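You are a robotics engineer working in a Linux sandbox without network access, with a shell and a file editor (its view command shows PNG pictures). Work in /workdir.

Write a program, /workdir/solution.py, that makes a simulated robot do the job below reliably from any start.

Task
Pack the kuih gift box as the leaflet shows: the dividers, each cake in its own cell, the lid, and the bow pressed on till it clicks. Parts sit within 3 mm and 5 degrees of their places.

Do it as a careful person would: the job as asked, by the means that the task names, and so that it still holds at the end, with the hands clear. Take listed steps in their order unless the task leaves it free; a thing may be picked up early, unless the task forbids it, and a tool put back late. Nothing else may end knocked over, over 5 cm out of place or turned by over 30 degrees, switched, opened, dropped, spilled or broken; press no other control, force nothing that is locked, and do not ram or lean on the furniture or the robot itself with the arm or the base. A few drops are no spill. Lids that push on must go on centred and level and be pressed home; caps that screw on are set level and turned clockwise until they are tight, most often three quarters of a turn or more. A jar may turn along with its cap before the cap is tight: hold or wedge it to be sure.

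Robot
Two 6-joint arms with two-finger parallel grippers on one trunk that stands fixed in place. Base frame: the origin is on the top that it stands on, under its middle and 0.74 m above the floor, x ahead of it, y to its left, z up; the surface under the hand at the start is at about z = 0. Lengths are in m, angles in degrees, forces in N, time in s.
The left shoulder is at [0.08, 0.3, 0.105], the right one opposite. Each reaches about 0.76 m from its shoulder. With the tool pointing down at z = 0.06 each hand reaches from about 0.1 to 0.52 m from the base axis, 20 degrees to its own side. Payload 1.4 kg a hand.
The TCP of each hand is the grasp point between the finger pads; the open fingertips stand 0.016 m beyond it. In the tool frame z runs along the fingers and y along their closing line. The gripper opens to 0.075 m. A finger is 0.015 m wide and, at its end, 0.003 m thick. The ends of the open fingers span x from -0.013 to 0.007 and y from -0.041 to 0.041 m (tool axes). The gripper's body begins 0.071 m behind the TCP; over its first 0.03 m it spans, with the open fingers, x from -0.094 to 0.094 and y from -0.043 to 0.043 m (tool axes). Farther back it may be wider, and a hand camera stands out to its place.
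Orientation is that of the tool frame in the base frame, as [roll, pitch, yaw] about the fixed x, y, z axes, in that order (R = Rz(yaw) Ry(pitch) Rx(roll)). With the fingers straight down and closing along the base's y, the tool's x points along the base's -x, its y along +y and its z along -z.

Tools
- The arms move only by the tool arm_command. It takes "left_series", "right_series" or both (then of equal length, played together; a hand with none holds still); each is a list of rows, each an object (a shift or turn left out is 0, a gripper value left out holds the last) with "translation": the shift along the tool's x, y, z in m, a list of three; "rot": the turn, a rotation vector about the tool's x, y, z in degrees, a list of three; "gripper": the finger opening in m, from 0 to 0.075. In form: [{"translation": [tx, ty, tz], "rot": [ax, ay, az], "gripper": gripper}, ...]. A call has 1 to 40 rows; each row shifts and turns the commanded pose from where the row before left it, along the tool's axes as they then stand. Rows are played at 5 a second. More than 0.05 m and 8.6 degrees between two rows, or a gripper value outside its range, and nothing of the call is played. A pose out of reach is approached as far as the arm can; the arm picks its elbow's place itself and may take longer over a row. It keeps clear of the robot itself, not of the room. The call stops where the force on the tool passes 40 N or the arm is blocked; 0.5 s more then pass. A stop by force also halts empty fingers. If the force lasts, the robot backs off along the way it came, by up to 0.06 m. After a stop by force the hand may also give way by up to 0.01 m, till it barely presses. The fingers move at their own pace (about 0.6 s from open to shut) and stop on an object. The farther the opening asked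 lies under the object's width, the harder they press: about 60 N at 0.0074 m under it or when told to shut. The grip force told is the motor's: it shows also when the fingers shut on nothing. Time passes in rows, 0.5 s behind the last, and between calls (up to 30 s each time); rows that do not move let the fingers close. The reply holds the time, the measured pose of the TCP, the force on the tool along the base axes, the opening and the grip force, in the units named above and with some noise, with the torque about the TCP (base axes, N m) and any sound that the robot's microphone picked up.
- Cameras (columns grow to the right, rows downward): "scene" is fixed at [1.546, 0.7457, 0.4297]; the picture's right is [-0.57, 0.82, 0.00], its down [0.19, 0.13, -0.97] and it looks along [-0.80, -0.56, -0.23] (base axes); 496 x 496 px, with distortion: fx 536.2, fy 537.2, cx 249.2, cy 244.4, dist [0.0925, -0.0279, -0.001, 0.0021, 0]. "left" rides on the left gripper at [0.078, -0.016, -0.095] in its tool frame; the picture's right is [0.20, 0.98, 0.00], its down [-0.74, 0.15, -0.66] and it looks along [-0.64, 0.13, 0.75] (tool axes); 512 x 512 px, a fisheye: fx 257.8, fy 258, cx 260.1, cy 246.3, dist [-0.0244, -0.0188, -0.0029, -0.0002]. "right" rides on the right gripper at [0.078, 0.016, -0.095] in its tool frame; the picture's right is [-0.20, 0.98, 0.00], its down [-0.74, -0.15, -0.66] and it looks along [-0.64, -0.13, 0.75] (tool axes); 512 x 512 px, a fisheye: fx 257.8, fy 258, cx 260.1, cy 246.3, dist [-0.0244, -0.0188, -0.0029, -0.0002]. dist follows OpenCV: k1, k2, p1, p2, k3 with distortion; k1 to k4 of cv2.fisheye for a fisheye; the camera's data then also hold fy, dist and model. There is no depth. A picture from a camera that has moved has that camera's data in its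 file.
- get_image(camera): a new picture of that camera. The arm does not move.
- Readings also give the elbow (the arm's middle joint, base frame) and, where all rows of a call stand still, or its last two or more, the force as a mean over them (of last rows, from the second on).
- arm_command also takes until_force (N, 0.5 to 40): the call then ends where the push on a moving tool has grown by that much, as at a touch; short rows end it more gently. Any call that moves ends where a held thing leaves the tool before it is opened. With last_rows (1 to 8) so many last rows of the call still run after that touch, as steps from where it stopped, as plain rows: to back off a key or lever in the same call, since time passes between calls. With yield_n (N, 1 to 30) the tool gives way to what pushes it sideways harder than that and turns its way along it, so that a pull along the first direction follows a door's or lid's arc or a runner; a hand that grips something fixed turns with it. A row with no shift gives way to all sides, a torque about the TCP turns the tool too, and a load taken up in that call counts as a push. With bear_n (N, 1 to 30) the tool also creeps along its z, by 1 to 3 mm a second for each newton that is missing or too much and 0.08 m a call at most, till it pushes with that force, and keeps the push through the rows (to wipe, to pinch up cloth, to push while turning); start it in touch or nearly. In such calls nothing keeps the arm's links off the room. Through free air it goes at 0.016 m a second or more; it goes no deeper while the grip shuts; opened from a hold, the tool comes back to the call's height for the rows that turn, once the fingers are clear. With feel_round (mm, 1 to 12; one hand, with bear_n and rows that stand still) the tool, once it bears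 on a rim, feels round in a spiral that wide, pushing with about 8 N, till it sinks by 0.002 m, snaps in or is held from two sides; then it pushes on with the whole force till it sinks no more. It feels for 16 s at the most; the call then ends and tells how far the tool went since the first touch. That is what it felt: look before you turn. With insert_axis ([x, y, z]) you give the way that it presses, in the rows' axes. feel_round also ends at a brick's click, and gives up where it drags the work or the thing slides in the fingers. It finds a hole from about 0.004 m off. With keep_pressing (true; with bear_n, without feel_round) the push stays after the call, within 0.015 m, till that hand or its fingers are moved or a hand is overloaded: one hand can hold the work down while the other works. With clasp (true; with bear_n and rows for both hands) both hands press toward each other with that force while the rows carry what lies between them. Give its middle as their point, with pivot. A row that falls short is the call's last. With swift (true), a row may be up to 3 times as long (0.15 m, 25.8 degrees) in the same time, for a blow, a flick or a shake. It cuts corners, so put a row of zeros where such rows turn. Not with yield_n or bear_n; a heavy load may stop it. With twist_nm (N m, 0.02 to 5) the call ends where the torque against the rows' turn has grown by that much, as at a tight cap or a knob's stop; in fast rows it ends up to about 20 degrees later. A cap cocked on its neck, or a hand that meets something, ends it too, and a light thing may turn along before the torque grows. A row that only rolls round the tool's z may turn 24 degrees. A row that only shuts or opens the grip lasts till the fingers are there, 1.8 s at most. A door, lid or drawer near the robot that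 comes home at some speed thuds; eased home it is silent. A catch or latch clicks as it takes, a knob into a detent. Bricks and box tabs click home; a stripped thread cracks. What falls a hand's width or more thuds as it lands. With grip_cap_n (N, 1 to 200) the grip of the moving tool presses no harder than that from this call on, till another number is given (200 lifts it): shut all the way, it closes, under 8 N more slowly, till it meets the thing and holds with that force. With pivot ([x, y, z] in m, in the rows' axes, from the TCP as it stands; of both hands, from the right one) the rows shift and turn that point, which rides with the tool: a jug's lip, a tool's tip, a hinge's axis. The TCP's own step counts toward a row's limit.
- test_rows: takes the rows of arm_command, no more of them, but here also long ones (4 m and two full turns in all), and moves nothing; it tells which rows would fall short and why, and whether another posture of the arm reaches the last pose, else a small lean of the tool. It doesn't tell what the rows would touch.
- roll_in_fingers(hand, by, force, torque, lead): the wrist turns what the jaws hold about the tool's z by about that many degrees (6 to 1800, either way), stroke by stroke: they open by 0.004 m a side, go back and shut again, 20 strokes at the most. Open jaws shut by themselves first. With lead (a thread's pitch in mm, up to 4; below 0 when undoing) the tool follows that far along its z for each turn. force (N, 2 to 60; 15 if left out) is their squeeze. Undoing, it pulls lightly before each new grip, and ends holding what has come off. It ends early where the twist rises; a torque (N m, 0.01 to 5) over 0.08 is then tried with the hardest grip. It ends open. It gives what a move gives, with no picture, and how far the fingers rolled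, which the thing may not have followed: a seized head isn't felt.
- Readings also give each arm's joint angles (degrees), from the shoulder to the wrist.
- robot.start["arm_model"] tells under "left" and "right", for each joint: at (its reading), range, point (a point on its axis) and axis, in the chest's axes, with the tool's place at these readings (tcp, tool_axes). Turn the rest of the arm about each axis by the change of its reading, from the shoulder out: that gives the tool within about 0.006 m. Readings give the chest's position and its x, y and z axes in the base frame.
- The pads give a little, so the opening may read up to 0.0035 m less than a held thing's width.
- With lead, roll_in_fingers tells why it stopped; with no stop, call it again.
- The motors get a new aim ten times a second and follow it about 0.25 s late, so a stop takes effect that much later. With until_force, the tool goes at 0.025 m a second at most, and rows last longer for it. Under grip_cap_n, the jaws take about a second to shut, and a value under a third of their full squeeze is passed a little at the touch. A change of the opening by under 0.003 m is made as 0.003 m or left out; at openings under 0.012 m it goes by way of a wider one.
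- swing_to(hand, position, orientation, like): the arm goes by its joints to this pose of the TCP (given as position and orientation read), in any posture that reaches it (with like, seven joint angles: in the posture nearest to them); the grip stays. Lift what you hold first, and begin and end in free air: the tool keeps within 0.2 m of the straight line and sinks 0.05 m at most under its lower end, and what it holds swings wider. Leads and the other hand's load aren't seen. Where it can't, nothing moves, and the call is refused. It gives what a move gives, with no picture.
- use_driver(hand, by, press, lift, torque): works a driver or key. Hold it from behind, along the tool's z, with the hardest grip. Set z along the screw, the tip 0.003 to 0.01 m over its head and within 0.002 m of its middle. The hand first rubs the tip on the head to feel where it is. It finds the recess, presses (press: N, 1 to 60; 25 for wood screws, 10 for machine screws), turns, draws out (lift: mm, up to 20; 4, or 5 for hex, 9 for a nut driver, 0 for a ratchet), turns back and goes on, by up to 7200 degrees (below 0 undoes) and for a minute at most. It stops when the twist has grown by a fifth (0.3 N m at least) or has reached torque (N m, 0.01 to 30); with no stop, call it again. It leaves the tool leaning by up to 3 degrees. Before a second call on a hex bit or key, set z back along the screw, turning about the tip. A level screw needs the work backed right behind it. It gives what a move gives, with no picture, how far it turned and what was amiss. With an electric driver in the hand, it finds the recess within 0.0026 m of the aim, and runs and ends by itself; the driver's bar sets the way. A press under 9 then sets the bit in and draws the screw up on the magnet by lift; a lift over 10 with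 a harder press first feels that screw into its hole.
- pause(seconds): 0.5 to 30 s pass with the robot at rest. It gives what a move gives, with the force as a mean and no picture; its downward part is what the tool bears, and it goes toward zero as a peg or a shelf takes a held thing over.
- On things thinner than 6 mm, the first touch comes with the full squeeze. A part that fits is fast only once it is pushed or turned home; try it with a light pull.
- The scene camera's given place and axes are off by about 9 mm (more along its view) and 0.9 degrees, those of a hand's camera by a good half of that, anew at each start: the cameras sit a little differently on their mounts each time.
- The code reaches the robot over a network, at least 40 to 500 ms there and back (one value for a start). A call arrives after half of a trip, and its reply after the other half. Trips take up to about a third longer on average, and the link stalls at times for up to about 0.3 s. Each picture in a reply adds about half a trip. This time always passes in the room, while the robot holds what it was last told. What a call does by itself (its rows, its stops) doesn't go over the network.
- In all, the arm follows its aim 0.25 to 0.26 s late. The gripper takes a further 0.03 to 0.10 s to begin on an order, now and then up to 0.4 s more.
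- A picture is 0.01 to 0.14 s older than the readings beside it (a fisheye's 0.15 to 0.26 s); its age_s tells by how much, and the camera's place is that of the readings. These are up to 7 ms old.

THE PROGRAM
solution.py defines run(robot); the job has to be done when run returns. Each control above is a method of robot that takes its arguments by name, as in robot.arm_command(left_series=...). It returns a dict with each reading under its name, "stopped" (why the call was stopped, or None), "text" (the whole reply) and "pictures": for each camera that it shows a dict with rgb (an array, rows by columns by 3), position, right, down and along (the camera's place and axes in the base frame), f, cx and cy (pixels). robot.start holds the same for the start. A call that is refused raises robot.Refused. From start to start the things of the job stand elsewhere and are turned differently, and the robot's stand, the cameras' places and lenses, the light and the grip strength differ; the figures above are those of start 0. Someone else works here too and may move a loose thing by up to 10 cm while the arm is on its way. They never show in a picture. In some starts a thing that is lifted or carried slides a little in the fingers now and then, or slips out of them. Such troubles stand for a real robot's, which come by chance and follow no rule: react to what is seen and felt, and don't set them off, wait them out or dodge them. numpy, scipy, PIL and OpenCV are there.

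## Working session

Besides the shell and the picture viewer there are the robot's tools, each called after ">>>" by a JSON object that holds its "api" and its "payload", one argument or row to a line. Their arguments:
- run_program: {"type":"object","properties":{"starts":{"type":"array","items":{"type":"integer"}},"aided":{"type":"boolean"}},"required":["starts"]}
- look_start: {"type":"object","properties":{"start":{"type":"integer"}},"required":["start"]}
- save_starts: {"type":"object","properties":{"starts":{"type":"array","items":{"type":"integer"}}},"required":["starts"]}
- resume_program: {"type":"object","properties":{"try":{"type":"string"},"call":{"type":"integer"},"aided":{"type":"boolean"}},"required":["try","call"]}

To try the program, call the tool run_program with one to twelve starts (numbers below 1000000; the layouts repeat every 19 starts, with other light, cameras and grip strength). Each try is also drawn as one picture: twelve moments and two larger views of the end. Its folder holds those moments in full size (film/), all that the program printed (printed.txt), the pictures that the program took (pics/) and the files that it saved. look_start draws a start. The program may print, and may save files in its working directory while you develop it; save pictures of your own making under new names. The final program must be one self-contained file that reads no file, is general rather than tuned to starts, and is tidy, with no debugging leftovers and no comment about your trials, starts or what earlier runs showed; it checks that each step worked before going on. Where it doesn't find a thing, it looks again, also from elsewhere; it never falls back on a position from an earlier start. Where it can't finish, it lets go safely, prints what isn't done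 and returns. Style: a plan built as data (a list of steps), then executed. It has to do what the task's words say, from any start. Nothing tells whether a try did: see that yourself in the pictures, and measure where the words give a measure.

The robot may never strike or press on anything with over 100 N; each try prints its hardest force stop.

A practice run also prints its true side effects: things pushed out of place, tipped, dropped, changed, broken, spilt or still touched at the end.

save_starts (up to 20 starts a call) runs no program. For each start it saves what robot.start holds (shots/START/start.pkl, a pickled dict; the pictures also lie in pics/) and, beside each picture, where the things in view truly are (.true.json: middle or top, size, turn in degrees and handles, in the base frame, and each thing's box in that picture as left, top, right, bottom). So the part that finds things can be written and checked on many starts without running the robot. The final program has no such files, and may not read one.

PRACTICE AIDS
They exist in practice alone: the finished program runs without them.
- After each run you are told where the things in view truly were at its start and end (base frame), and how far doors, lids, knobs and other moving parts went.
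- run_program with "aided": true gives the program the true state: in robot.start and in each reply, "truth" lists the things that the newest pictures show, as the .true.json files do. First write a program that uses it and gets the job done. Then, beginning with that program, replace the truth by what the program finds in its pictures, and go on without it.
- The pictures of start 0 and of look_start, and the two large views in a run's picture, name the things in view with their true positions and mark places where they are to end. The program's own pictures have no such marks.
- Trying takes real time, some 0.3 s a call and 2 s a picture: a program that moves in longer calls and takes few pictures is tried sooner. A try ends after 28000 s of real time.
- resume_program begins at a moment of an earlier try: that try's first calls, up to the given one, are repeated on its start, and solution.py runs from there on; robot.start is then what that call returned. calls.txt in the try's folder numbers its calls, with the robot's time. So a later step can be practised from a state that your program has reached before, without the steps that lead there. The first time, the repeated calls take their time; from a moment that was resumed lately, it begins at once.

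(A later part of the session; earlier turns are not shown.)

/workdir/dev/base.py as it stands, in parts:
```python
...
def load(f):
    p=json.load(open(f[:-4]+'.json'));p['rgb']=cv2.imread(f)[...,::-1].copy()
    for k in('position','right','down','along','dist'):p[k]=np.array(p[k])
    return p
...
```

```bash
cd /workdir; cat dev/vis.py dev/models.py dev/geo.py
```

```text
import numpy as np, cv2
from scipy.spatial import ConvexHull
from scipy.spatial.transform import Rotation as Rot
from kin import expm,logm,rpy

def frame(p=(0,0,0),R=None):
    T=np.eye(4);T[:3,3]=p
    if R is not None:T[:3,:3]=R
    return T
def inv(T): return frame(-T[:3,:3].T@T[:3,3],T[:3,:3].T)
def apply(T,X): return np.asarray(X)@T[:3,:3].T+T[:3,3]
def twist(x): return frame(x[:3],expm(x[3:6]))
def untwist(T): return np.r_[T[:3,3],logm(T[:3,:3])]
def flat(x,y,yaw,z=0): return frame((x,y,z),expm((0,0,yaw)))

COLOUR=dict(table=(185,150,140),box=(40,38,34),rib=(150,130,75),yellow=(190,145,35),white=(200,200,185),wood=(120,80,35),hand=(55,52,50),far=(185,180,165))
class Solid:
    def __init__(s,V,stuff,traced=True):
        V=np.array(V,float);s.raw=V;h=ConvexHull(V);s.V=V[h.vertices];s.stuff=stuff;s.mid=s.V.mean(0);s.traced=traced
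        eq=h.equations;s.planes=np.unique(eq.round(7)+0.,axis=0);E=[]
        for i,tri in enumerate(h.simplices):
            for k,j in enumerate(h.neighbors[i]):
                if j>i and eq[i,:3]@eq[j,:3]<.9999:
                    a,b=np.delete(tri,k);E.append([V[a],V[b],eq[i,:3],eq[j,:3]])
        s.edges=np.array(E)
    def hit(s,o,D):
        den=D@s.planes[:,:3].T;num=-(s.planes[:,:3]@o+s.planes[:,3])
        t=num/np.where(np.abs(den)<1e-12,1e-12,den)
        near=np.where(den<0,t,0).max(1);far=np.where(den>=0,t,np.inf).min(1)
        return np.where((near<far)&(near>0),near,np.inf)
def block(lo,hi,stuff,traced=True):
    return Solid([(x,y,z) for x in(lo[0],hi[0]) for y in(lo[1],hi[1]) for z in(lo[2],hi[2])],stuff,traced)
def turned(s,T): return Solid(apply(T,s.raw),s.stuff,s.traced)

class View:
    def __init__(s,pic):
        s.rgb=pic['rgb'];s.img=pic['rgb'].astype(np.float32);s.f=np.array([pic['f'],pic['fy']]);s.c=np.array([pic['cx'],pic['cy']]);s.k=np.array(pic['dist'])
        s.told=frame(pic['position'],Rot.from_matrix(np.array([pic['right'],pic['down'],pic['along']]).T).as_matrix())
        yy,xx=np.mgrid[:s.rgb.shape[0],:s.rgb.shape[1]]
        s.clear=(np.hypot(xx-s.c[0],yy-s.c[1])<262).astype(np.uint8)
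    def bend(s,t): return 1+s.k[0]*t**2+s.k[1]*t**4+s.k[2]*t**6+s.k[3]*t**8
    def project(s,X):
        r=np.hypot(X[...,0],X[...,1]);t=np.arctan2(r,X[...,2])
        return X[...,:2]*(t*s.bend(np.minimum(t,1.3))/np.maximum(r,1e-12))[...,None]*s.f+s.c
    def rays(s,uv):
        x=(uv-s.c)/s.f;rd=np.maximum(np.linalg.norm(x,axis=-1),1e-9);t=rd
        for _ in range(8):t=rd/s.bend(np.minimum(t,1.3))
        return np.concatenate([x*(np.sin(t)/rd)[...,None],np.cos(t)[...,None]],-1)
    def at(s,img,uv,how=cv2.INTER_LINEAR):
        uv=uv.astype(np.float32);m=uv.reshape(len(uv),-1,2)
        return cv2.remap(img,m[...,0],m[...,1],how).reshape(uv.shape[:-1]+img.shape[2:])
    def sees(s,uv): return s.at(s.clear,uv,cv2.INTER_NEAREST)>0
    def cover(s,T,solids,margin=3):
        for so in solids:
            t=np.linspace(0,1,6)[:,None,None];P=(so.edges[:,0]*(1-t)+so.edges[:,1]*t).reshape(-1,3)
            hull=cv2.convexHull(np.round(s.project(apply(T,P))).astype(np.int32))
            cv2.fillConvexPoly(s.clear,hull,0);cv2.polylines(s.clear,[hull],True,0,2*margin)

def outline(view,T,solids,others=(),gap=3.,behind='table'):
    """visible silhouette samples of solids (camera<-object T); others = [(T, solids)]"""
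    eye=inv(T)[:3,3];P=[];U=[];M=[];S=[];I=[];AB=[]
    for i,so in enumerate(solids):
        if not so.traced:continue
        e=so.edges;side=np.einsum('nkj,nj->nk',e[:,2:],eye-e[:,0])
        for a,b,_,_ in e[side[:,0]*side[:,1]<0]:
            uv=view.project(apply(T,[a,(a+b)/2,b]));n=min(int(np.linalg.norm(np.diff(uv,axis=0),axis=1).sum()/gap+.3),120)
            for t in (np.arange(n)+1)/(n+1):P.append(a+(b-a)*t);U.append((b-a)/np.linalg.norm(b-a));M.append(so.mid);S.append(so.stuff);I.append(i);AB.append((*a,*b,t))
    if not P:return None
    P,U,M,S,I=map(np.array,(P,U,M,S,I))
    out=np.cross(U,P-eye);out/=np.linalg.norm(out,axis=1)[:,None];out*=np.sign(((P-M)*out).sum(1))[:,None]
    dist=np.linalg.norm(P-eye,axis=1);C=apply(T,P+out*dist[:,None]*1.5/view.f[0]);C0=apply(T,P)
    ok=view.sees(view.project(C0));back=np.full(len(P),behind,object);depth=np.full(len(P),np.inf)
    for To,group in [(T,solids)]+list(others):
        Ti=inv(To);o=Ti[:3,3];D=C@Ti[:3,:3].T;D0=C0@Ti[:3,:3].T
        for so in group:
            ok&=so.hit(o,D0)>1-.0008/dist
            t=so.hit(o,D);back[t<depth]=so.stuff;depth=np.minimum(depth,t)
    ok&=(back!=S)&(depth>1-.004/dist)
    if not ok.any():return None
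    step=np.array([np.subtract(COLOUR[a],COLOUR[b]) for a,b in zip(S[ok],back[ok])],float);step/=np.linalg.norm(step,axis=1)[:,None]
    return dict(P=P[ok],U=U[ok],out=out[ok],step=step,solid=I[ok],ab=np.array(AB)[ok],stuff=S[ok],back=back[ok])

def seek(view,T,o,reach):
    uv=view.project(apply(T,o['P']));t=view.project(apply(T,o['P']+o['U']*1e-4))-uv;t/=np.linalg.norm(t,axis=1)[:,None]+1e-12
    n=t[:,::-1]*[1,-1];n*=np.sign(((view.project(apply(T,o['P']+o['out']*1e-4))-uv)*n).sum(1))[:,None]
    m=max(4,int(reach*.7));s=np.arange(-2*reach-m,2*reach+m+1)/2;line=uv[:,None]+s[:,None]*n[:,None]
    prof=sum(view.at(view.img,line+k*t[:,None]) for k in(-1,0,1))/3
    prof=np.einsum('nsc,nc->ns',prof,o['step'])
    c=np.pad(prof.cumsum(1),((0,0),(1,0)));h=m if reach>4 else 2;k=np.arange(m,len(s)-m)
    g=(c[:,k]-c[:,k-h]-c[:,k+h+1]+c[:,k+1])/h*(1 if reach>4 else 1.3);s=s[k]
    vis=view.sees(line);g=np.where(vis[:,k-h]&vis[:,k+h],g,0)
    peak=np.zeros_like(g);peak[:,1:-1]=np.where((g[:,1:-1]>=g[:,:-2])&(g[:,1:-1]>g[:,2:])&(g[:,:-2]!=0)&(g[:,2:]!=0),g[:,1:-1],0)
    k=np.clip((np.clip(peak,0,80)*np.exp(-.5*(s/reach/.7)**2)).argmax(1),1,len(s)-2);i=np.arange(len(k))
    a,b,c=g[i,k-1],g[i,k],g[i,k+1];d=s[k]+.5*np.clip((a-c)/np.minimum(2*(a-2*b+c),-1e-6),-.5,.5)
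    return uv+d[:,None]*n,n,np.clip((peak[i,k]-4)/16,0,1)

def fit(terms,sigma,reaches=(12,8,5,3,2,2),x=None):
    """terms: [(view, place(x)->T, trace(T)->outline)]; sigma: prior"""
    sigma=np.array(sigma,float);x=np.zeros(len(sigma)) if x is None else x.copy()
    for reach in reaches:
        found=[]
        for view,place,trace in terms:
            o=trace(place(x))
            if o is not None:found.append((view,place,o)+seek(view,place(x),o,reach))
        if not found:return None
        res=lambda x:np.concatenate([((v.project(apply(pl(x),o['P']))-uv)*n).sum(1) for v,pl,o,uv,n,w in found])
        w0=np.concatenate([f[-1] for f in found]);scale=max(reach/5,.4)
        r=res(x);J=np.array([(res(x+e*1e-6)-r)/1e-6 for e in np.eye(len(x))]).T;dx=0*x
        for it in range(8):
            w=w0/(1+((r+J@dx)/(scale*max(1,4-it)))**2)**2/(6*scale)**2
            H=J.T@(J*w[:,None]);dx=-np.linalg.solve(H+np.diag(sigma**-2),J.T@(w*r)+x/sigma**2)
        x=x+dx;r=r+J@dx
    good=(np.abs(r)<1)&(w0>0)
    return dict(x=x,H=H,r=r,w=w0,good=good,share=good.mean(),n=len(r),rms=np.sqrt(np.mean(r[good]**2)) if good.any() else 9,found=found)

def draw(f,k=0,scale=2,gamma=.7):
    v,pl,o,uv,n,w=f['found'][k];im=cv2.resize((255*(v.rgb[...,::-1]/255.)**gamma).astype(np.uint8),None,fx=scale,fy=scale,interpolation=cv2.INTER_CUBIC)
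    m=v.project(apply(pl(f['x']),o['P']));r=((m-uv)*n).sum(1)
    for p,rr,ww in zip(m,r,w):
        cv2.circle(im,tuple(int(a) for a in np.round(((p+.5)*scale-.5)*16)),16,(0,255,0) if abs(rr)<1 and ww>0 else (0,0,255),-1,cv2.LINE_AA,4)
    return im
from vis import *
def nominal(h):
    s=1 if h=='left' else -1
    return frame((.078,-s*.016,-.095),Rot.from_matrix([[s*.2030,-.7380,-.6433],[.9792,s*.1533,s*.1331],[0,-.6570,.7542]]).as_matrix())
FINGER=np.array([[16,-6,.2,2.7],[10,-15,.2,3.8],[2,-22,.2,5.3],[-7,-30.6,.8,6.7],[-14,-36.7,1.2,8.7],[-26,-48.1,2,13.8],[-38,-57,2.5,18.7],[-47,-63,2.5,22.5],[-70,-80,2.5,24]])*1e-3;XF=.002
def finger_outline(w,T):
    eye=inv(T)[:3,3];P=[];U=[];O=[];M=FINGER
    for s in(1,-1):
        lines=[(np.c_[XF+0*M[:,0],s*(w/2+M[:,3]),M[:,0]][0 if s*eye[1]<w/2+.002 else 4:8],(0,s,0)),(np.array([(XF,s*(w/2+.0005),M[0,0]),(XF,s*(w/2+.0022),M[0,0])]),(0,0,1))]
        if w>.025 and s*eye[1]<w/2-.002:lines.append((np.c_[M[:,1],s*(w/2+M[:,2]),M[:,0]][1:6],(0,-s,0)))
        for pts,o in lines:
            for a,b in zip(pts,pts[1:]):
                for t in(.1,.3,.5,.7,.9):P.append(a+(b-a)*t);U.append((b-a)/np.linalg.norm(b-a));O.append(o)
    return dict(P=np.array(P),U=np.array(U),out=np.array(O,float),step=np.full((len(P),3),-.577))
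def hand_solids(w):
    S=[block((-.095,-.07,-.11),(.003,.07,-.062),'hand'),block((-.075,-.032,-.22),(-.012,.032,-.11),'hand')]
    for s in(1,-1):
        for i,j in((0,3),(3,8)):
            S.append(Solid([(x,s*(w/2+y),z) for z,xb,ti,to in FINGER[i:j+1] for x,y in((XF,0),(xb,0),(XF,to),(xb*.5,to))],'hand'))
    return S
def mount_fit(h,vs):
    pl=lambda x:inv(frame(x[:3])@nominal(h)@frame(R=expm(x[3:])))
    f=fit([(v,pl,lambda T,w=w:finger_outline(w,T)) for v,w in vs],[.004]*3+[.006]*3,(28,20,14,10,8,6,5,4,3,2))
    return inv(pl(f['x'])),f
def box_solids():
    H,z0,X,fl,xr,gap,out,top,cc=np.array([37.5,3,92.6,6,85.2,2.1,4.95,29.8,1.7])*1e-3;xi=.09;yp=.0305;ch=top-.005;S=[block((-xi,-xi,0),(xi,xi,fl),'box',False)]
    for k in range(4):
        T=flat(0,0,k*np.pi/2);S.append(turned(Solid([(x,s*y,z) for s in(1,-1) for z in(z0,H) for x,y in((xi,xi),(X,X-cc),(X-cc/2,X-cc/2))],'box'),T))
        for y in(-yp,yp):
            for s in(-1,1):S.append(turned(Solid([(x,y+s*a,z) for x in(xi,xr) for a,z in((gap,fl),(out,fl),(gap,ch),(out,top),(out-.0006,top))],'rib'),T))
    return S
from vis import *
def geofit(items,build,g0,rounds=3,gsig=.003,reaches=(3,2,2),sig=[.003]*3+[.02]*3,verbose=True):
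    """items: [[view,T,others]], build(g)->solids. refines T in place, returns g (last elt extra: bright bias px)"""
    g=np.array(g0,float);bias=0
    for rd in range(rounds):
        S=build(g);Sp=[build(g+e*1e-5) for e in np.eye(len(g))];n=len(g)+1
        A=np.diag([gsig**-2]*len(g)+[1.]);b=np.r_[(g-g0)/gsig**2,0];sh=[]
        for it in items:
            v,T0,oth=it[:3];pl=lambda z,T0=T0:T0@twist(z)
            f=fit([(v,pl,lambda T:outline(v,T,S,oth))],sig,reaches)
            if f is None:continue
            it[1]=T=pl(f['x']);sh.append((f['share'],f['rms']));it[3:]=[f]
            _,_,o,uv,nn,w=f['found'][0]
            ia=[np.argmin(np.abs(S[i].raw-ab[:3]).sum(1)) for i,ab in zip(o['solid'],o['ab'])];ib=[np.argmin(np.abs(S[i].raw-ab[3:6]).sum(1)) for i,ab in zip(o['solid'],o['ab'])]
            pts=lambda S:np.array([S[i].raw[a]*(1-t)+S[i].raw[c]*t for i,a,c,t in zip(o['solid'],ia,ib,o['ab'][:,6])])
            res=lambda T,P:((v.project(apply(T,P))-uv)*nn).sum(1)
            P=pts(S);r=res(T,P);Jg=np.array([(res(T,pts(s))-r)/1e-5 for s in Sp]+[np.sign(o['step'].sum(1))]).T
            Jx=np.array([(res(T@twist(e*1e-6),P)-r)/1e-6 for e in np.eye(6)]).T
            W=w/(1+(r/.8)**2)**2/2.;Hx=Jx.T@(Jx*W[:,None])+np.diag(np.array(sig)**-2.);C=Jg.T@(Jx*W[:,None])
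            A+=Jg.T@(Jg*W[:,None])-C@np.linalg.solve(Hx,C.T);b+=Jg.T@(W*r)-C@np.linalg.solve(Hx,Jx.T@(W*r))
        d=-np.linalg.solve(A,b);g+=d[:-1]
        if verbose:print('geo',(g*1e3).round(2),'bias px %.2f'%d[-1],np.mean(sh,0).round(2))
    print(' sd',(np.sqrt(np.diag(np.linalg.inv(A)))[:-1]*1e3).round(2))
    return g
```

```bash
cd /workdir; cat dev/box1.py dev/box2.py dev/arm1.py; cat solution.py; cat dev/mont.py dev/rect.py; python3 -c "
import pickle,json
s=pickle.load(open('shots/0/start.pkl','rb'))
print(s.keys()); print(json.dumps(s['arm_model'],indent=0)[:3000].replace('\n',' '))
"; ls shots/0 shots/0/pics; cat shots/0/pics/*scene*.true.json | head -c 3000
```

```text
import sys,pickle; sys.path.insert(0,'/workdir/dev')
from models import *
from mont import mont
np.set_printoptions(precision=1,suppress=True,linewidth=200)
OUT=[];ims=[];B=[block((-.093,-.093,0),(.093,.093,.038),'box')]
for run in('007_start0','007_start8','007_start14'):
    L=pickle.load(open(f'runs/{run}/log.pkl','rb'))
    for h in('left','right'):
        vs=[(View(x['pic']),x['w']) for x in L if x['tag']=='finger' and x['hand']==h and x['w']>.01]
        if not vs:continue
        Mt,f=mount_fit(h,vs);print(run,h,f['x']*1e3,f['share'])
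        for x in L:
            if x['tag']!='box' or x['hand']!=h:continue
            v=View(x['pic']);v.cover(inv(Mt),hand_solids(x['w']))
            b=[t for t in x['truth'] if t['name']=='gift box']
            if not b:continue
            b=b[0];Tb=flat(*b['centre'][:2],np.radians(b['yaw']));Tr=frame(x['p'],x['R'])
            pl=lambda z:inv(Tr@twist(z)@Mt)@Tb
            f=fit([(v,pl,lambda T:outline(v,T,B))],[.01]*3+[.05]*3,(40,30,20,14,10,7,5,3,2,2))
            z=f['x'];sd=np.sqrt(np.diag(np.linalg.inv(f['H']+np.eye(6))))
            if len(OUT)%8==0:print('  ',np.degrees(x['q']).round(),z[:3]*1e3,np.degrees(z[3:]),'%.2f %.2f'%(f['share'],f['rms']),sd*1e3)
            OUT.append(dict(run=run,h=h,q=x['q'],qc=x['qc'],Tr=Tr,Mt=Mt,Tb=Tb,Tcb=pl(z),z=z,H=f['H'],share=f['share'],told=v.told,pic=x['pic']))
            if len(OUT)%20==3:ims.append(draw(f))
pickle.dump(OUT,open('dev/box1.pkl','wb'));print(np.sort([o['share'] for o in OUT])[::6]*100)
mont(ims[:6],'dev/v.png',3,.6)
import sys,pickle; sys.path.insert(0,'/workdir/dev')
from models import *
from geo import geofit
from mont import mont
np.set_printoptions(precision=2,suppress=True,linewidth=200)
def build(g):
    H,z0,X,fl,xr,gap,out,top,cc=g;xi=.09;yp=.0305;ch=top-.005;S=[block((-xi,-xi,0),(xi,xi,fl),'box',False)]
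    for k in range(4):
        T=flat(0,0,k*np.pi/2);S.append(turned(Solid([(x,s*y,z) for s in(1,-1) for z in(z0,H) for x,y in((xi,xi),(X,X-cc),(X-cc/2,X-cc/2))],'box'),T))
        for y in(-yp,yp):
            for s in(-1,1):S.append(turned(Solid([(x,y+s*a,z) for x in(xi,xr) for a,z in((gap,fl),(out,fl),(gap,ch),(out,top),(out-.0006,top))],'rib'),T))
    return S
ims=[]
for run in('007_start0','007_start14','007_start8'):
    O=[o for o in pickle.load(open('dev/box1.pkl','rb')) if o['share']>.75 and o['run']==run and np.linalg.norm(o['Tcb'][:3,3])<.3][:22];items=[]
    for o in O:
        v=View(o['pic']);v.cover(inv(o['Mt']),hand_solids(.075));items.append([v,o['Tcb'],()])
    print(run,len(items));geofit(items,build,np.array([38,0,93,4,85.3,1.9,5.2,30,1])*1e-3,5,sig=[.01]*3+[.1]*3,gsig=.001)
    items.sort(key=lambda i:np.linalg.norm(i[1][:3,3]));ims.append(draw(items[1][3],0,3,.6)[:900,200:1400])
mont(ims[:2],'dev/v.png',1,1)
import sys,pickle; sys.path.insert(0,'/workdir/dev')
from models import *
from kin import Kin
np.set_printoptions(precision=2,suppress=True,linewidth=200)
O=pickle.load(open('dev/box1.pkl','rb'));B=box_solids();st=pickle.load(open('shots/0/start.pkl','rb'))
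for o in O:
    v=View(o['pic']);v.cover(inv(o['Mt']),hand_solids(.075));pl=lambda z:inv(o['Tr']@twist(z)@o['Mt'])@o['Tb']
    f=fit([(v,pl,lambda T:outline(v,T,B))],[.02]*3+[.1]*3,(4,3,3,2,2),o['z']);o['z']=f['x'];o['H']=f['H'];o['share']=f['share'];del o['pic']
pickle.dump(O,open('dev/box2.pkl','wb'))
for run,h in(('007_start0','left'),('007_start8','left')):
  k=Kin(st,h);prev=None;print(run)
  for o in O:
    if (o['run'],o['h'])!=(run,h):continue
    T=o['Tr']@twist(o['z']);q,e=k.ik(T[:3,3],T[:3,:3],o['q']);d=np.sign(o['q']-prev) if prev is not None else 0*q;prev=o['q']
    J=np.array([untwist(inv(frame(*k.fk(q)))@frame(*k.fk(q+e*1e-6)))/1e-6 for e in np.eye(6)]).T
    sd=np.sqrt(np.diag(np.linalg.inv(J.T@o['H']@J+np.eye(6))))
    if o['share']>.7 and sd.max()<.04:print(np.degrees(o['q']).round().astype(int),np.degrees(q-o['q']),''.join('-0+'[int(x)+1] for x in d),np.degrees(sd).round(1))
import sys,os,pickle
sys.path.insert(0,'/workdir/dev')
from arm0 import *
np.set_printoptions(precision=2,suppress=True,linewidth=150)
def run(robot):
    A={h:Arm(robot,h) for h in('left','right')}; log=[]
    box=[t for t in robot.start['truth'] if t['name']=='gift box'][0]
    def shot(a,tag):
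        a.read(robot.pause(seconds=0.5));r=robot.get_image(camera=a.hand)
        log.append(dict(tag=tag,hand=a.hand,pic=r['pictures'][a.hand],q=a.q.copy(),qj=a.qj.copy(),qc=a.qc.copy(),p=a.p,R=a.R,w=a.w,truth=r['truth'],F=a.F))
    L,Rr=A['left'],A['right']
    Rr.swing(Rr.ik((.2,-.15,.14),toolR(45,0)))
    rng=np.random.default_rng(0)
    for a in (L,Rr):
        base=a.k.P[0];c=np.array(box['centre'])
        if np.linalg.norm((c-base)[:2])>.6: continue
        az=np.degrees(np.arctan2(*(c-base)[1::-1]))
        a.swing(a.ik(base*[1,1,0]+[.25*np.cos(np.radians(az)),.25*np.sin(np.radians(az)),.3],toolR(az,45)))
        for w in(.075,.05,.03,.015,0):
            a.line(a.cp,grip=w,hold=3);shot(a,'finger')
        a.line(a.cp,grip=.075,hold=3)
        n=0
        while n<(30 if a is L else 20):
            p=c+[rng.uniform(-.12,.12),rng.uniform(-.12,.12),rng.uniform(.05,.25)]
            R=toolR(az+rng.uniform(-50,50),rng.uniform(-10,45),rng.uniform(-70,70))
            q,e=a.k.ik(p,R)
            if e>1e-4 or q[2]<.3 or (np.abs(q-a.k.rng.T)<.05).any():continue
            cam=p+R@[.078,0,-.095];al=R@[-.64,0,.75];d=c-cam;dist=np.linalg.norm(d);d/=dist
            v=R@[-.35,0,.93]
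            if d@v<np.cos(np.radians(20)) or dist<.15 or cam[2]<.12:continue
            if min(a.k.fk(a.qc+(q-a.qc)*t)[0][2] for t in np.linspace(0,1,10))<.068:continue
            a.goq(q,step=.04);shot(a,'box');n+=1
        a.goq(a.ik(base*[1,.7,0]+[.16,0,.14],toolR(-np.sign(base[1])*30,0)))
    L.goq(L.ik((.35,.1,.2),toolR(-35,60)))
    for p,t,ro in(((.35,-.02,.25),50,0),((.3,.0,.22),30,0),((.42,0,.22),50,0),((.3,.02,.3),40,0)):
        Rr.goq(Rr.ik(p,toolR(55,t,ro)));shot(Rr,'other')
    log.append(dict(tag='left',q=L.q))
    pickle.dump(log,open('log.pkl','wb'))
import sys,cv2,numpy as np
def mont(files,out,cols=3,scale=1.0,crop=None,rot=False):
    ims=[]
    for f in files:
        im=cv2.imread(f) if isinstance(f,str) else f
        if crop: im=im[crop[1]:crop[3],crop[0]:crop[2]]
        if rot: im=im[::-1,::-1]
        im=cv2.resize(im,None,fx=scale,fy=scale,interpolation=cv2.INTER_CUBIC if scale>1 else cv2.INTER_AREA)
        if isinstance(f,str): cv2.putText(im,f.split('/')[-1][:-4],(3,14),0,.5,(255,255,0),1)
        ims.append(im)
    H=max(i.shape[0] for i in ims);W=max(i.shape[1] for i in ims)
    ims=[np.pad(i,((0,H-i.shape[0]),(0,W-i.shape[1]),(0,0))) for i in ims]
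    cols=min(cols,len(ims))
    while len(ims)%cols: ims.append(ims[0]*0)
    cv2.imwrite(out,np.vstack([np.hstack(ims[i:i+cols]) for i in range(0,len(ims),cols)]))
if __name__=='__main__':
    import argparse
    a=argparse.ArgumentParser();a.add_argument('f',nargs='+');a.add_argument('-c',type=int,default=3);a.add_argument('-s',type=float,default=1);a.add_argument('-k',type=int,nargs=4);a.add_argument('-r',action='store_true');a.add_argument('-o',default='/workdir/dev/v.png')
    a=a.parse_args();mont(a.f,a.o,a.c,a.s,a.k,a.r)
from vis import *
def ortho(v,T,o,ax,ay,W,H,res=1e-4,grid=.005):
    x=np.arange(-W/2,W/2,res);y=np.arange(-H/2,H/2,res)
    X=np.array(o)+x[None,:,None]*np.array(ax)-y[:,None,None]*np.array(ay)
    im=v.at(v.rgb,v.project(apply(T,X)),cv2.INTER_CUBIC)[...,::-1]
    im=(255*(im/255.)**.7).astype(np.uint8)
    if grid:
        for gx in np.arange(-20,21)*grid:
            for gy in np.arange(-20,21)*grid:
                cv2.circle(im,(int((gx+W/2)/res),int((gy+H/2)/res)),3 if gx==gy==0 else 1,(255,255,0),-1)
    return im
dict_keys(['stopped', 'text', 'time', 'left_position', 'left_orientation', 'left_ft_force', 'left_torque', 'left_width', 'left_grip_force', 'left_joint angles', 'left_elbow', 'right_position', 'right_orientation', 'right_ft_force', 'right_torque', 'right_width', 'right_grip_force', 'right_joint angles', 'right_elbow', 'chest position', 'chest axes', 'pictures', 'arm_model'])
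{ "left": { "at": [ 0.42, 25.54, 0.0, 76.1, 80.49, 89.66, 0.44 ], "range": [ [ -148.0, 173.0 ], [ -88.0, 118.0 ], [ 0.0, 0.0 ], [ 2.0, 175.0 ], [ -88.0, 88.0 ], [ 2.0, 178.0 ], [ -118.0, 118.0 ] ], "point": [ [ 0.06, 0.3, -0.0409 ], [ 0.08, 0.2998, 0.0 ], [ 0.08, 0.2998, 0.0 ], [ 0.1938, 0.299, 0.2382 ], [ 0.4459, 0.2972, 0.2476 ], [ 0.4826, 0.2969, 0.1721 ], [ 0.4418, 0.297, 0.1383 ] ], "axis": [ [ 0.0, 0.0, -1.0 ], [ 0.0073, 1.0, 0.0 ], [ 0.0, 0.0, 0.0 ], [ 0.0073, 1.0, 0.0 ], [ 0.0073, 1.0, 0.0 ], [ 0.9993, -0.0073, -0.0373 ], [ 0.0373, 0.0057, 0.9993 ] ], "slides": [ false, false, false, false, false, false, false ], "tcp": [ 0.393, 0.2962, 0.0091 ], "tool_axes": [ [ -0.9993, -0.0005, 0.0373 ], [ -0.0007, 1.0, -0.0057 ], [ -0.0373, -0.0057, -0.9993 ] ] }, "right": { "at": [ 11.91, 26.27, 0.0, 73.63, 81.92, 89.73, 11.91 ], "range": [ [ -148.0, 173.0 ], [ -88.0, 118.0 ], [ 0.0, 0.0 ], [ 2.0, 175.0 ], [ -88.0, 88.0 ], [ 2.0, 178.0 ], [ -118.0, 118.0 ] ], "point": [ [ 0.06, -0.3, -0.0409 ], [ 0.0796, -0.2958, 0.0 ], [ 0.0796, -0.2958, 0.0 ], [ 0.1939, -0.2717, 0.2368 ], [ 0.4401, -0.2198, 0.2538 ], [ 0.4765, -0.2122, 0.1785 ], [ 0.4367, -0.2204, 0.1445 ] ], "axis": [ [ 0.0, 0.0, 1.0 ], [ -0.2063, 0.9785, 0.0 ], [ 0.0, 0.0, 0.0 ], [ -0.2063, 0.9785, 0.0 ], [ -0.2063, 0.9785, 0.0 ], [ -0.978, -0.2062, 0.0318 ], [ -0.0321, -0.002, -0.9995 ] ], "slides": [ false, false, false, false, false, false, false ], "tcp": [ 0.3885, -0.2207, 0.015 ], "tool_axes": [ [ -0.9995, 0.0002, 0.0321 ], [ 0.0001, 1.0, -0.002 ], [ -0.0321, -0.002, -0.9995 ] ] } }
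shots/0:
pics
start.pkl

shots/0/pics:
000_left.json
000_left.png
000_left.true.json
000_right.json
000_right.png
000_right.true.json
000_scene.json
000_scene.png
000_scene.true.json
{"time_s": 0.0, "things": [{"name": "gift box", "centre": [0.498, -0.01, 0.019], "size": [0.186, 0.186, 0.038], "yaw": 57.0, "tilt": 0, "foot_top_z": [0.0, 0.038], "box": [195, 270, 292, 313]}, {"name": "yellow divider", "centre": [0.761, 0.117, 0.017], "size": [0.179, 0.003, 0.022], "yaw": 171.0, "tilt": 0, "foot_top_z": [0.006, 0.028], "box": [180, 319, 248, 355]}, {"name": "yellow divider", "centre": [0.756, 0.085, 0.017], "size": [0.179, 0.003, 0.022], "yaw": 171.0, "tilt": 0, "foot_top_z": [0.006, 0.028], "box": [169, 315, 236, 350]}, {"name": "white divider", "centre": [0.751, 0.054, 0.017], "size": [0.179, 0.003, 0.022], "yaw": 171.0, "tilt": 0, "foot_top_z": [0.006, 0.028], "box": [159, 311, 226, 345]}, {"name": "white divider", "centre": [0.747, 0.022, 0.017], "size": [0.179, 0.003, 0.022], "yaw": 171.0, "tilt": 0, "foot_top_z": [0.006, 0.028], "box": [148, 307, 217, 341]}, {"name": "yellow tapioca cake", "centre": [0.202, 0.043, 0.018], "size": [0.032, 0.032, 0.028], "yaw": 179.0, "tilt": 0, "foot_top_z": [0.004, 0.032], "box": [309, 261, 323, 274]}, {"name": "pink layer cake", "centre": [0.263, 0.113, 0.018], "size": [0.032, 0.032, 0.028], "yaw": -174.0, "tilt": 0, "foot_top_z": [0.004, 0.032], "box": [321, 270, 336, 284]}, {"name": "blue rice cake", "centre": [0.136, 0.038, 0.018], "size": [0.032, 0.032, 0.028], "yaw": -178.0, "tilt": 0, "foot_top_z": [0.004, 0.032], "box": [319, 256, 332, 269]}, {"name": "green rice cake", "centre": [0.268, 0.048, 0.018], "size": [0.032, 0.032, 0.028], "yaw": -171.0, "tilt": 0, "foot_top_z": [0.004, 0.032], "box": [299, 266, 314, 280]}, {"name":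 "red bean cake", "centre": [0.131, 0.104, 0.017], "size": [0.035, 0.035, 0.026], "yaw": -175.0, "tilt": 0, "foot_top_z": [0.004, 0.03], "box": [340, 261, 352, 272]}, {"name": "green rice cake", "centre": [0.272, -0.018, 0.018], "size": [0.032, 0.032, 0.028], "yaw": -179.0, "tilt": 0, "foot_top_z": [0.004, 0.032], "box": [278, 263, 293, 276]}, {"name": "blue rice cake", "centre": [0.141, -0.028, 0.018], "size": [0.032, 0.032, 0.028], "yaw": -172.0, "tilt": 0, "foot_top_z": [0.004, 0.032], "box": [299, 254, 311, 266]}, {"name": "pink layer cake", "centre": [0.197, 0.109, 0.018], "size": [0.032, 0.032, 0.028], "yaw": -176.0, "tilt": 0, "foot_top_z": [0.004, 0.032], "box": [331, 264, 345, 278]}, {"name": "yellow tapioca cake", "centre": [0.207, -0.023, 0.018], "size": [0.032, 0.032, 0.028], "yaw": -180.0, "tilt": 0, "foot_top_z": [0.004, 0.032], "box": [288, 258, 303, 271]}, {"name": "clear lid", "centre": [0.78, -0.131, 0.016], "size": [0.194, 0.194, 0.032], "yaw": -177.0, "tilt": 0, "foot_top_z": [0.0, 0.032], "box": [56, 296, 184, 344]}, {"name": "ribbon bow", "centre": [0.137, -0.168, 0.018], "size": [0.046, 0.046, 0.036], "yaw": -165.0, "tilt": 0, "foot_top_z": [0.0, 0.036], "box": [260, 247, 275, 260]}]}
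```

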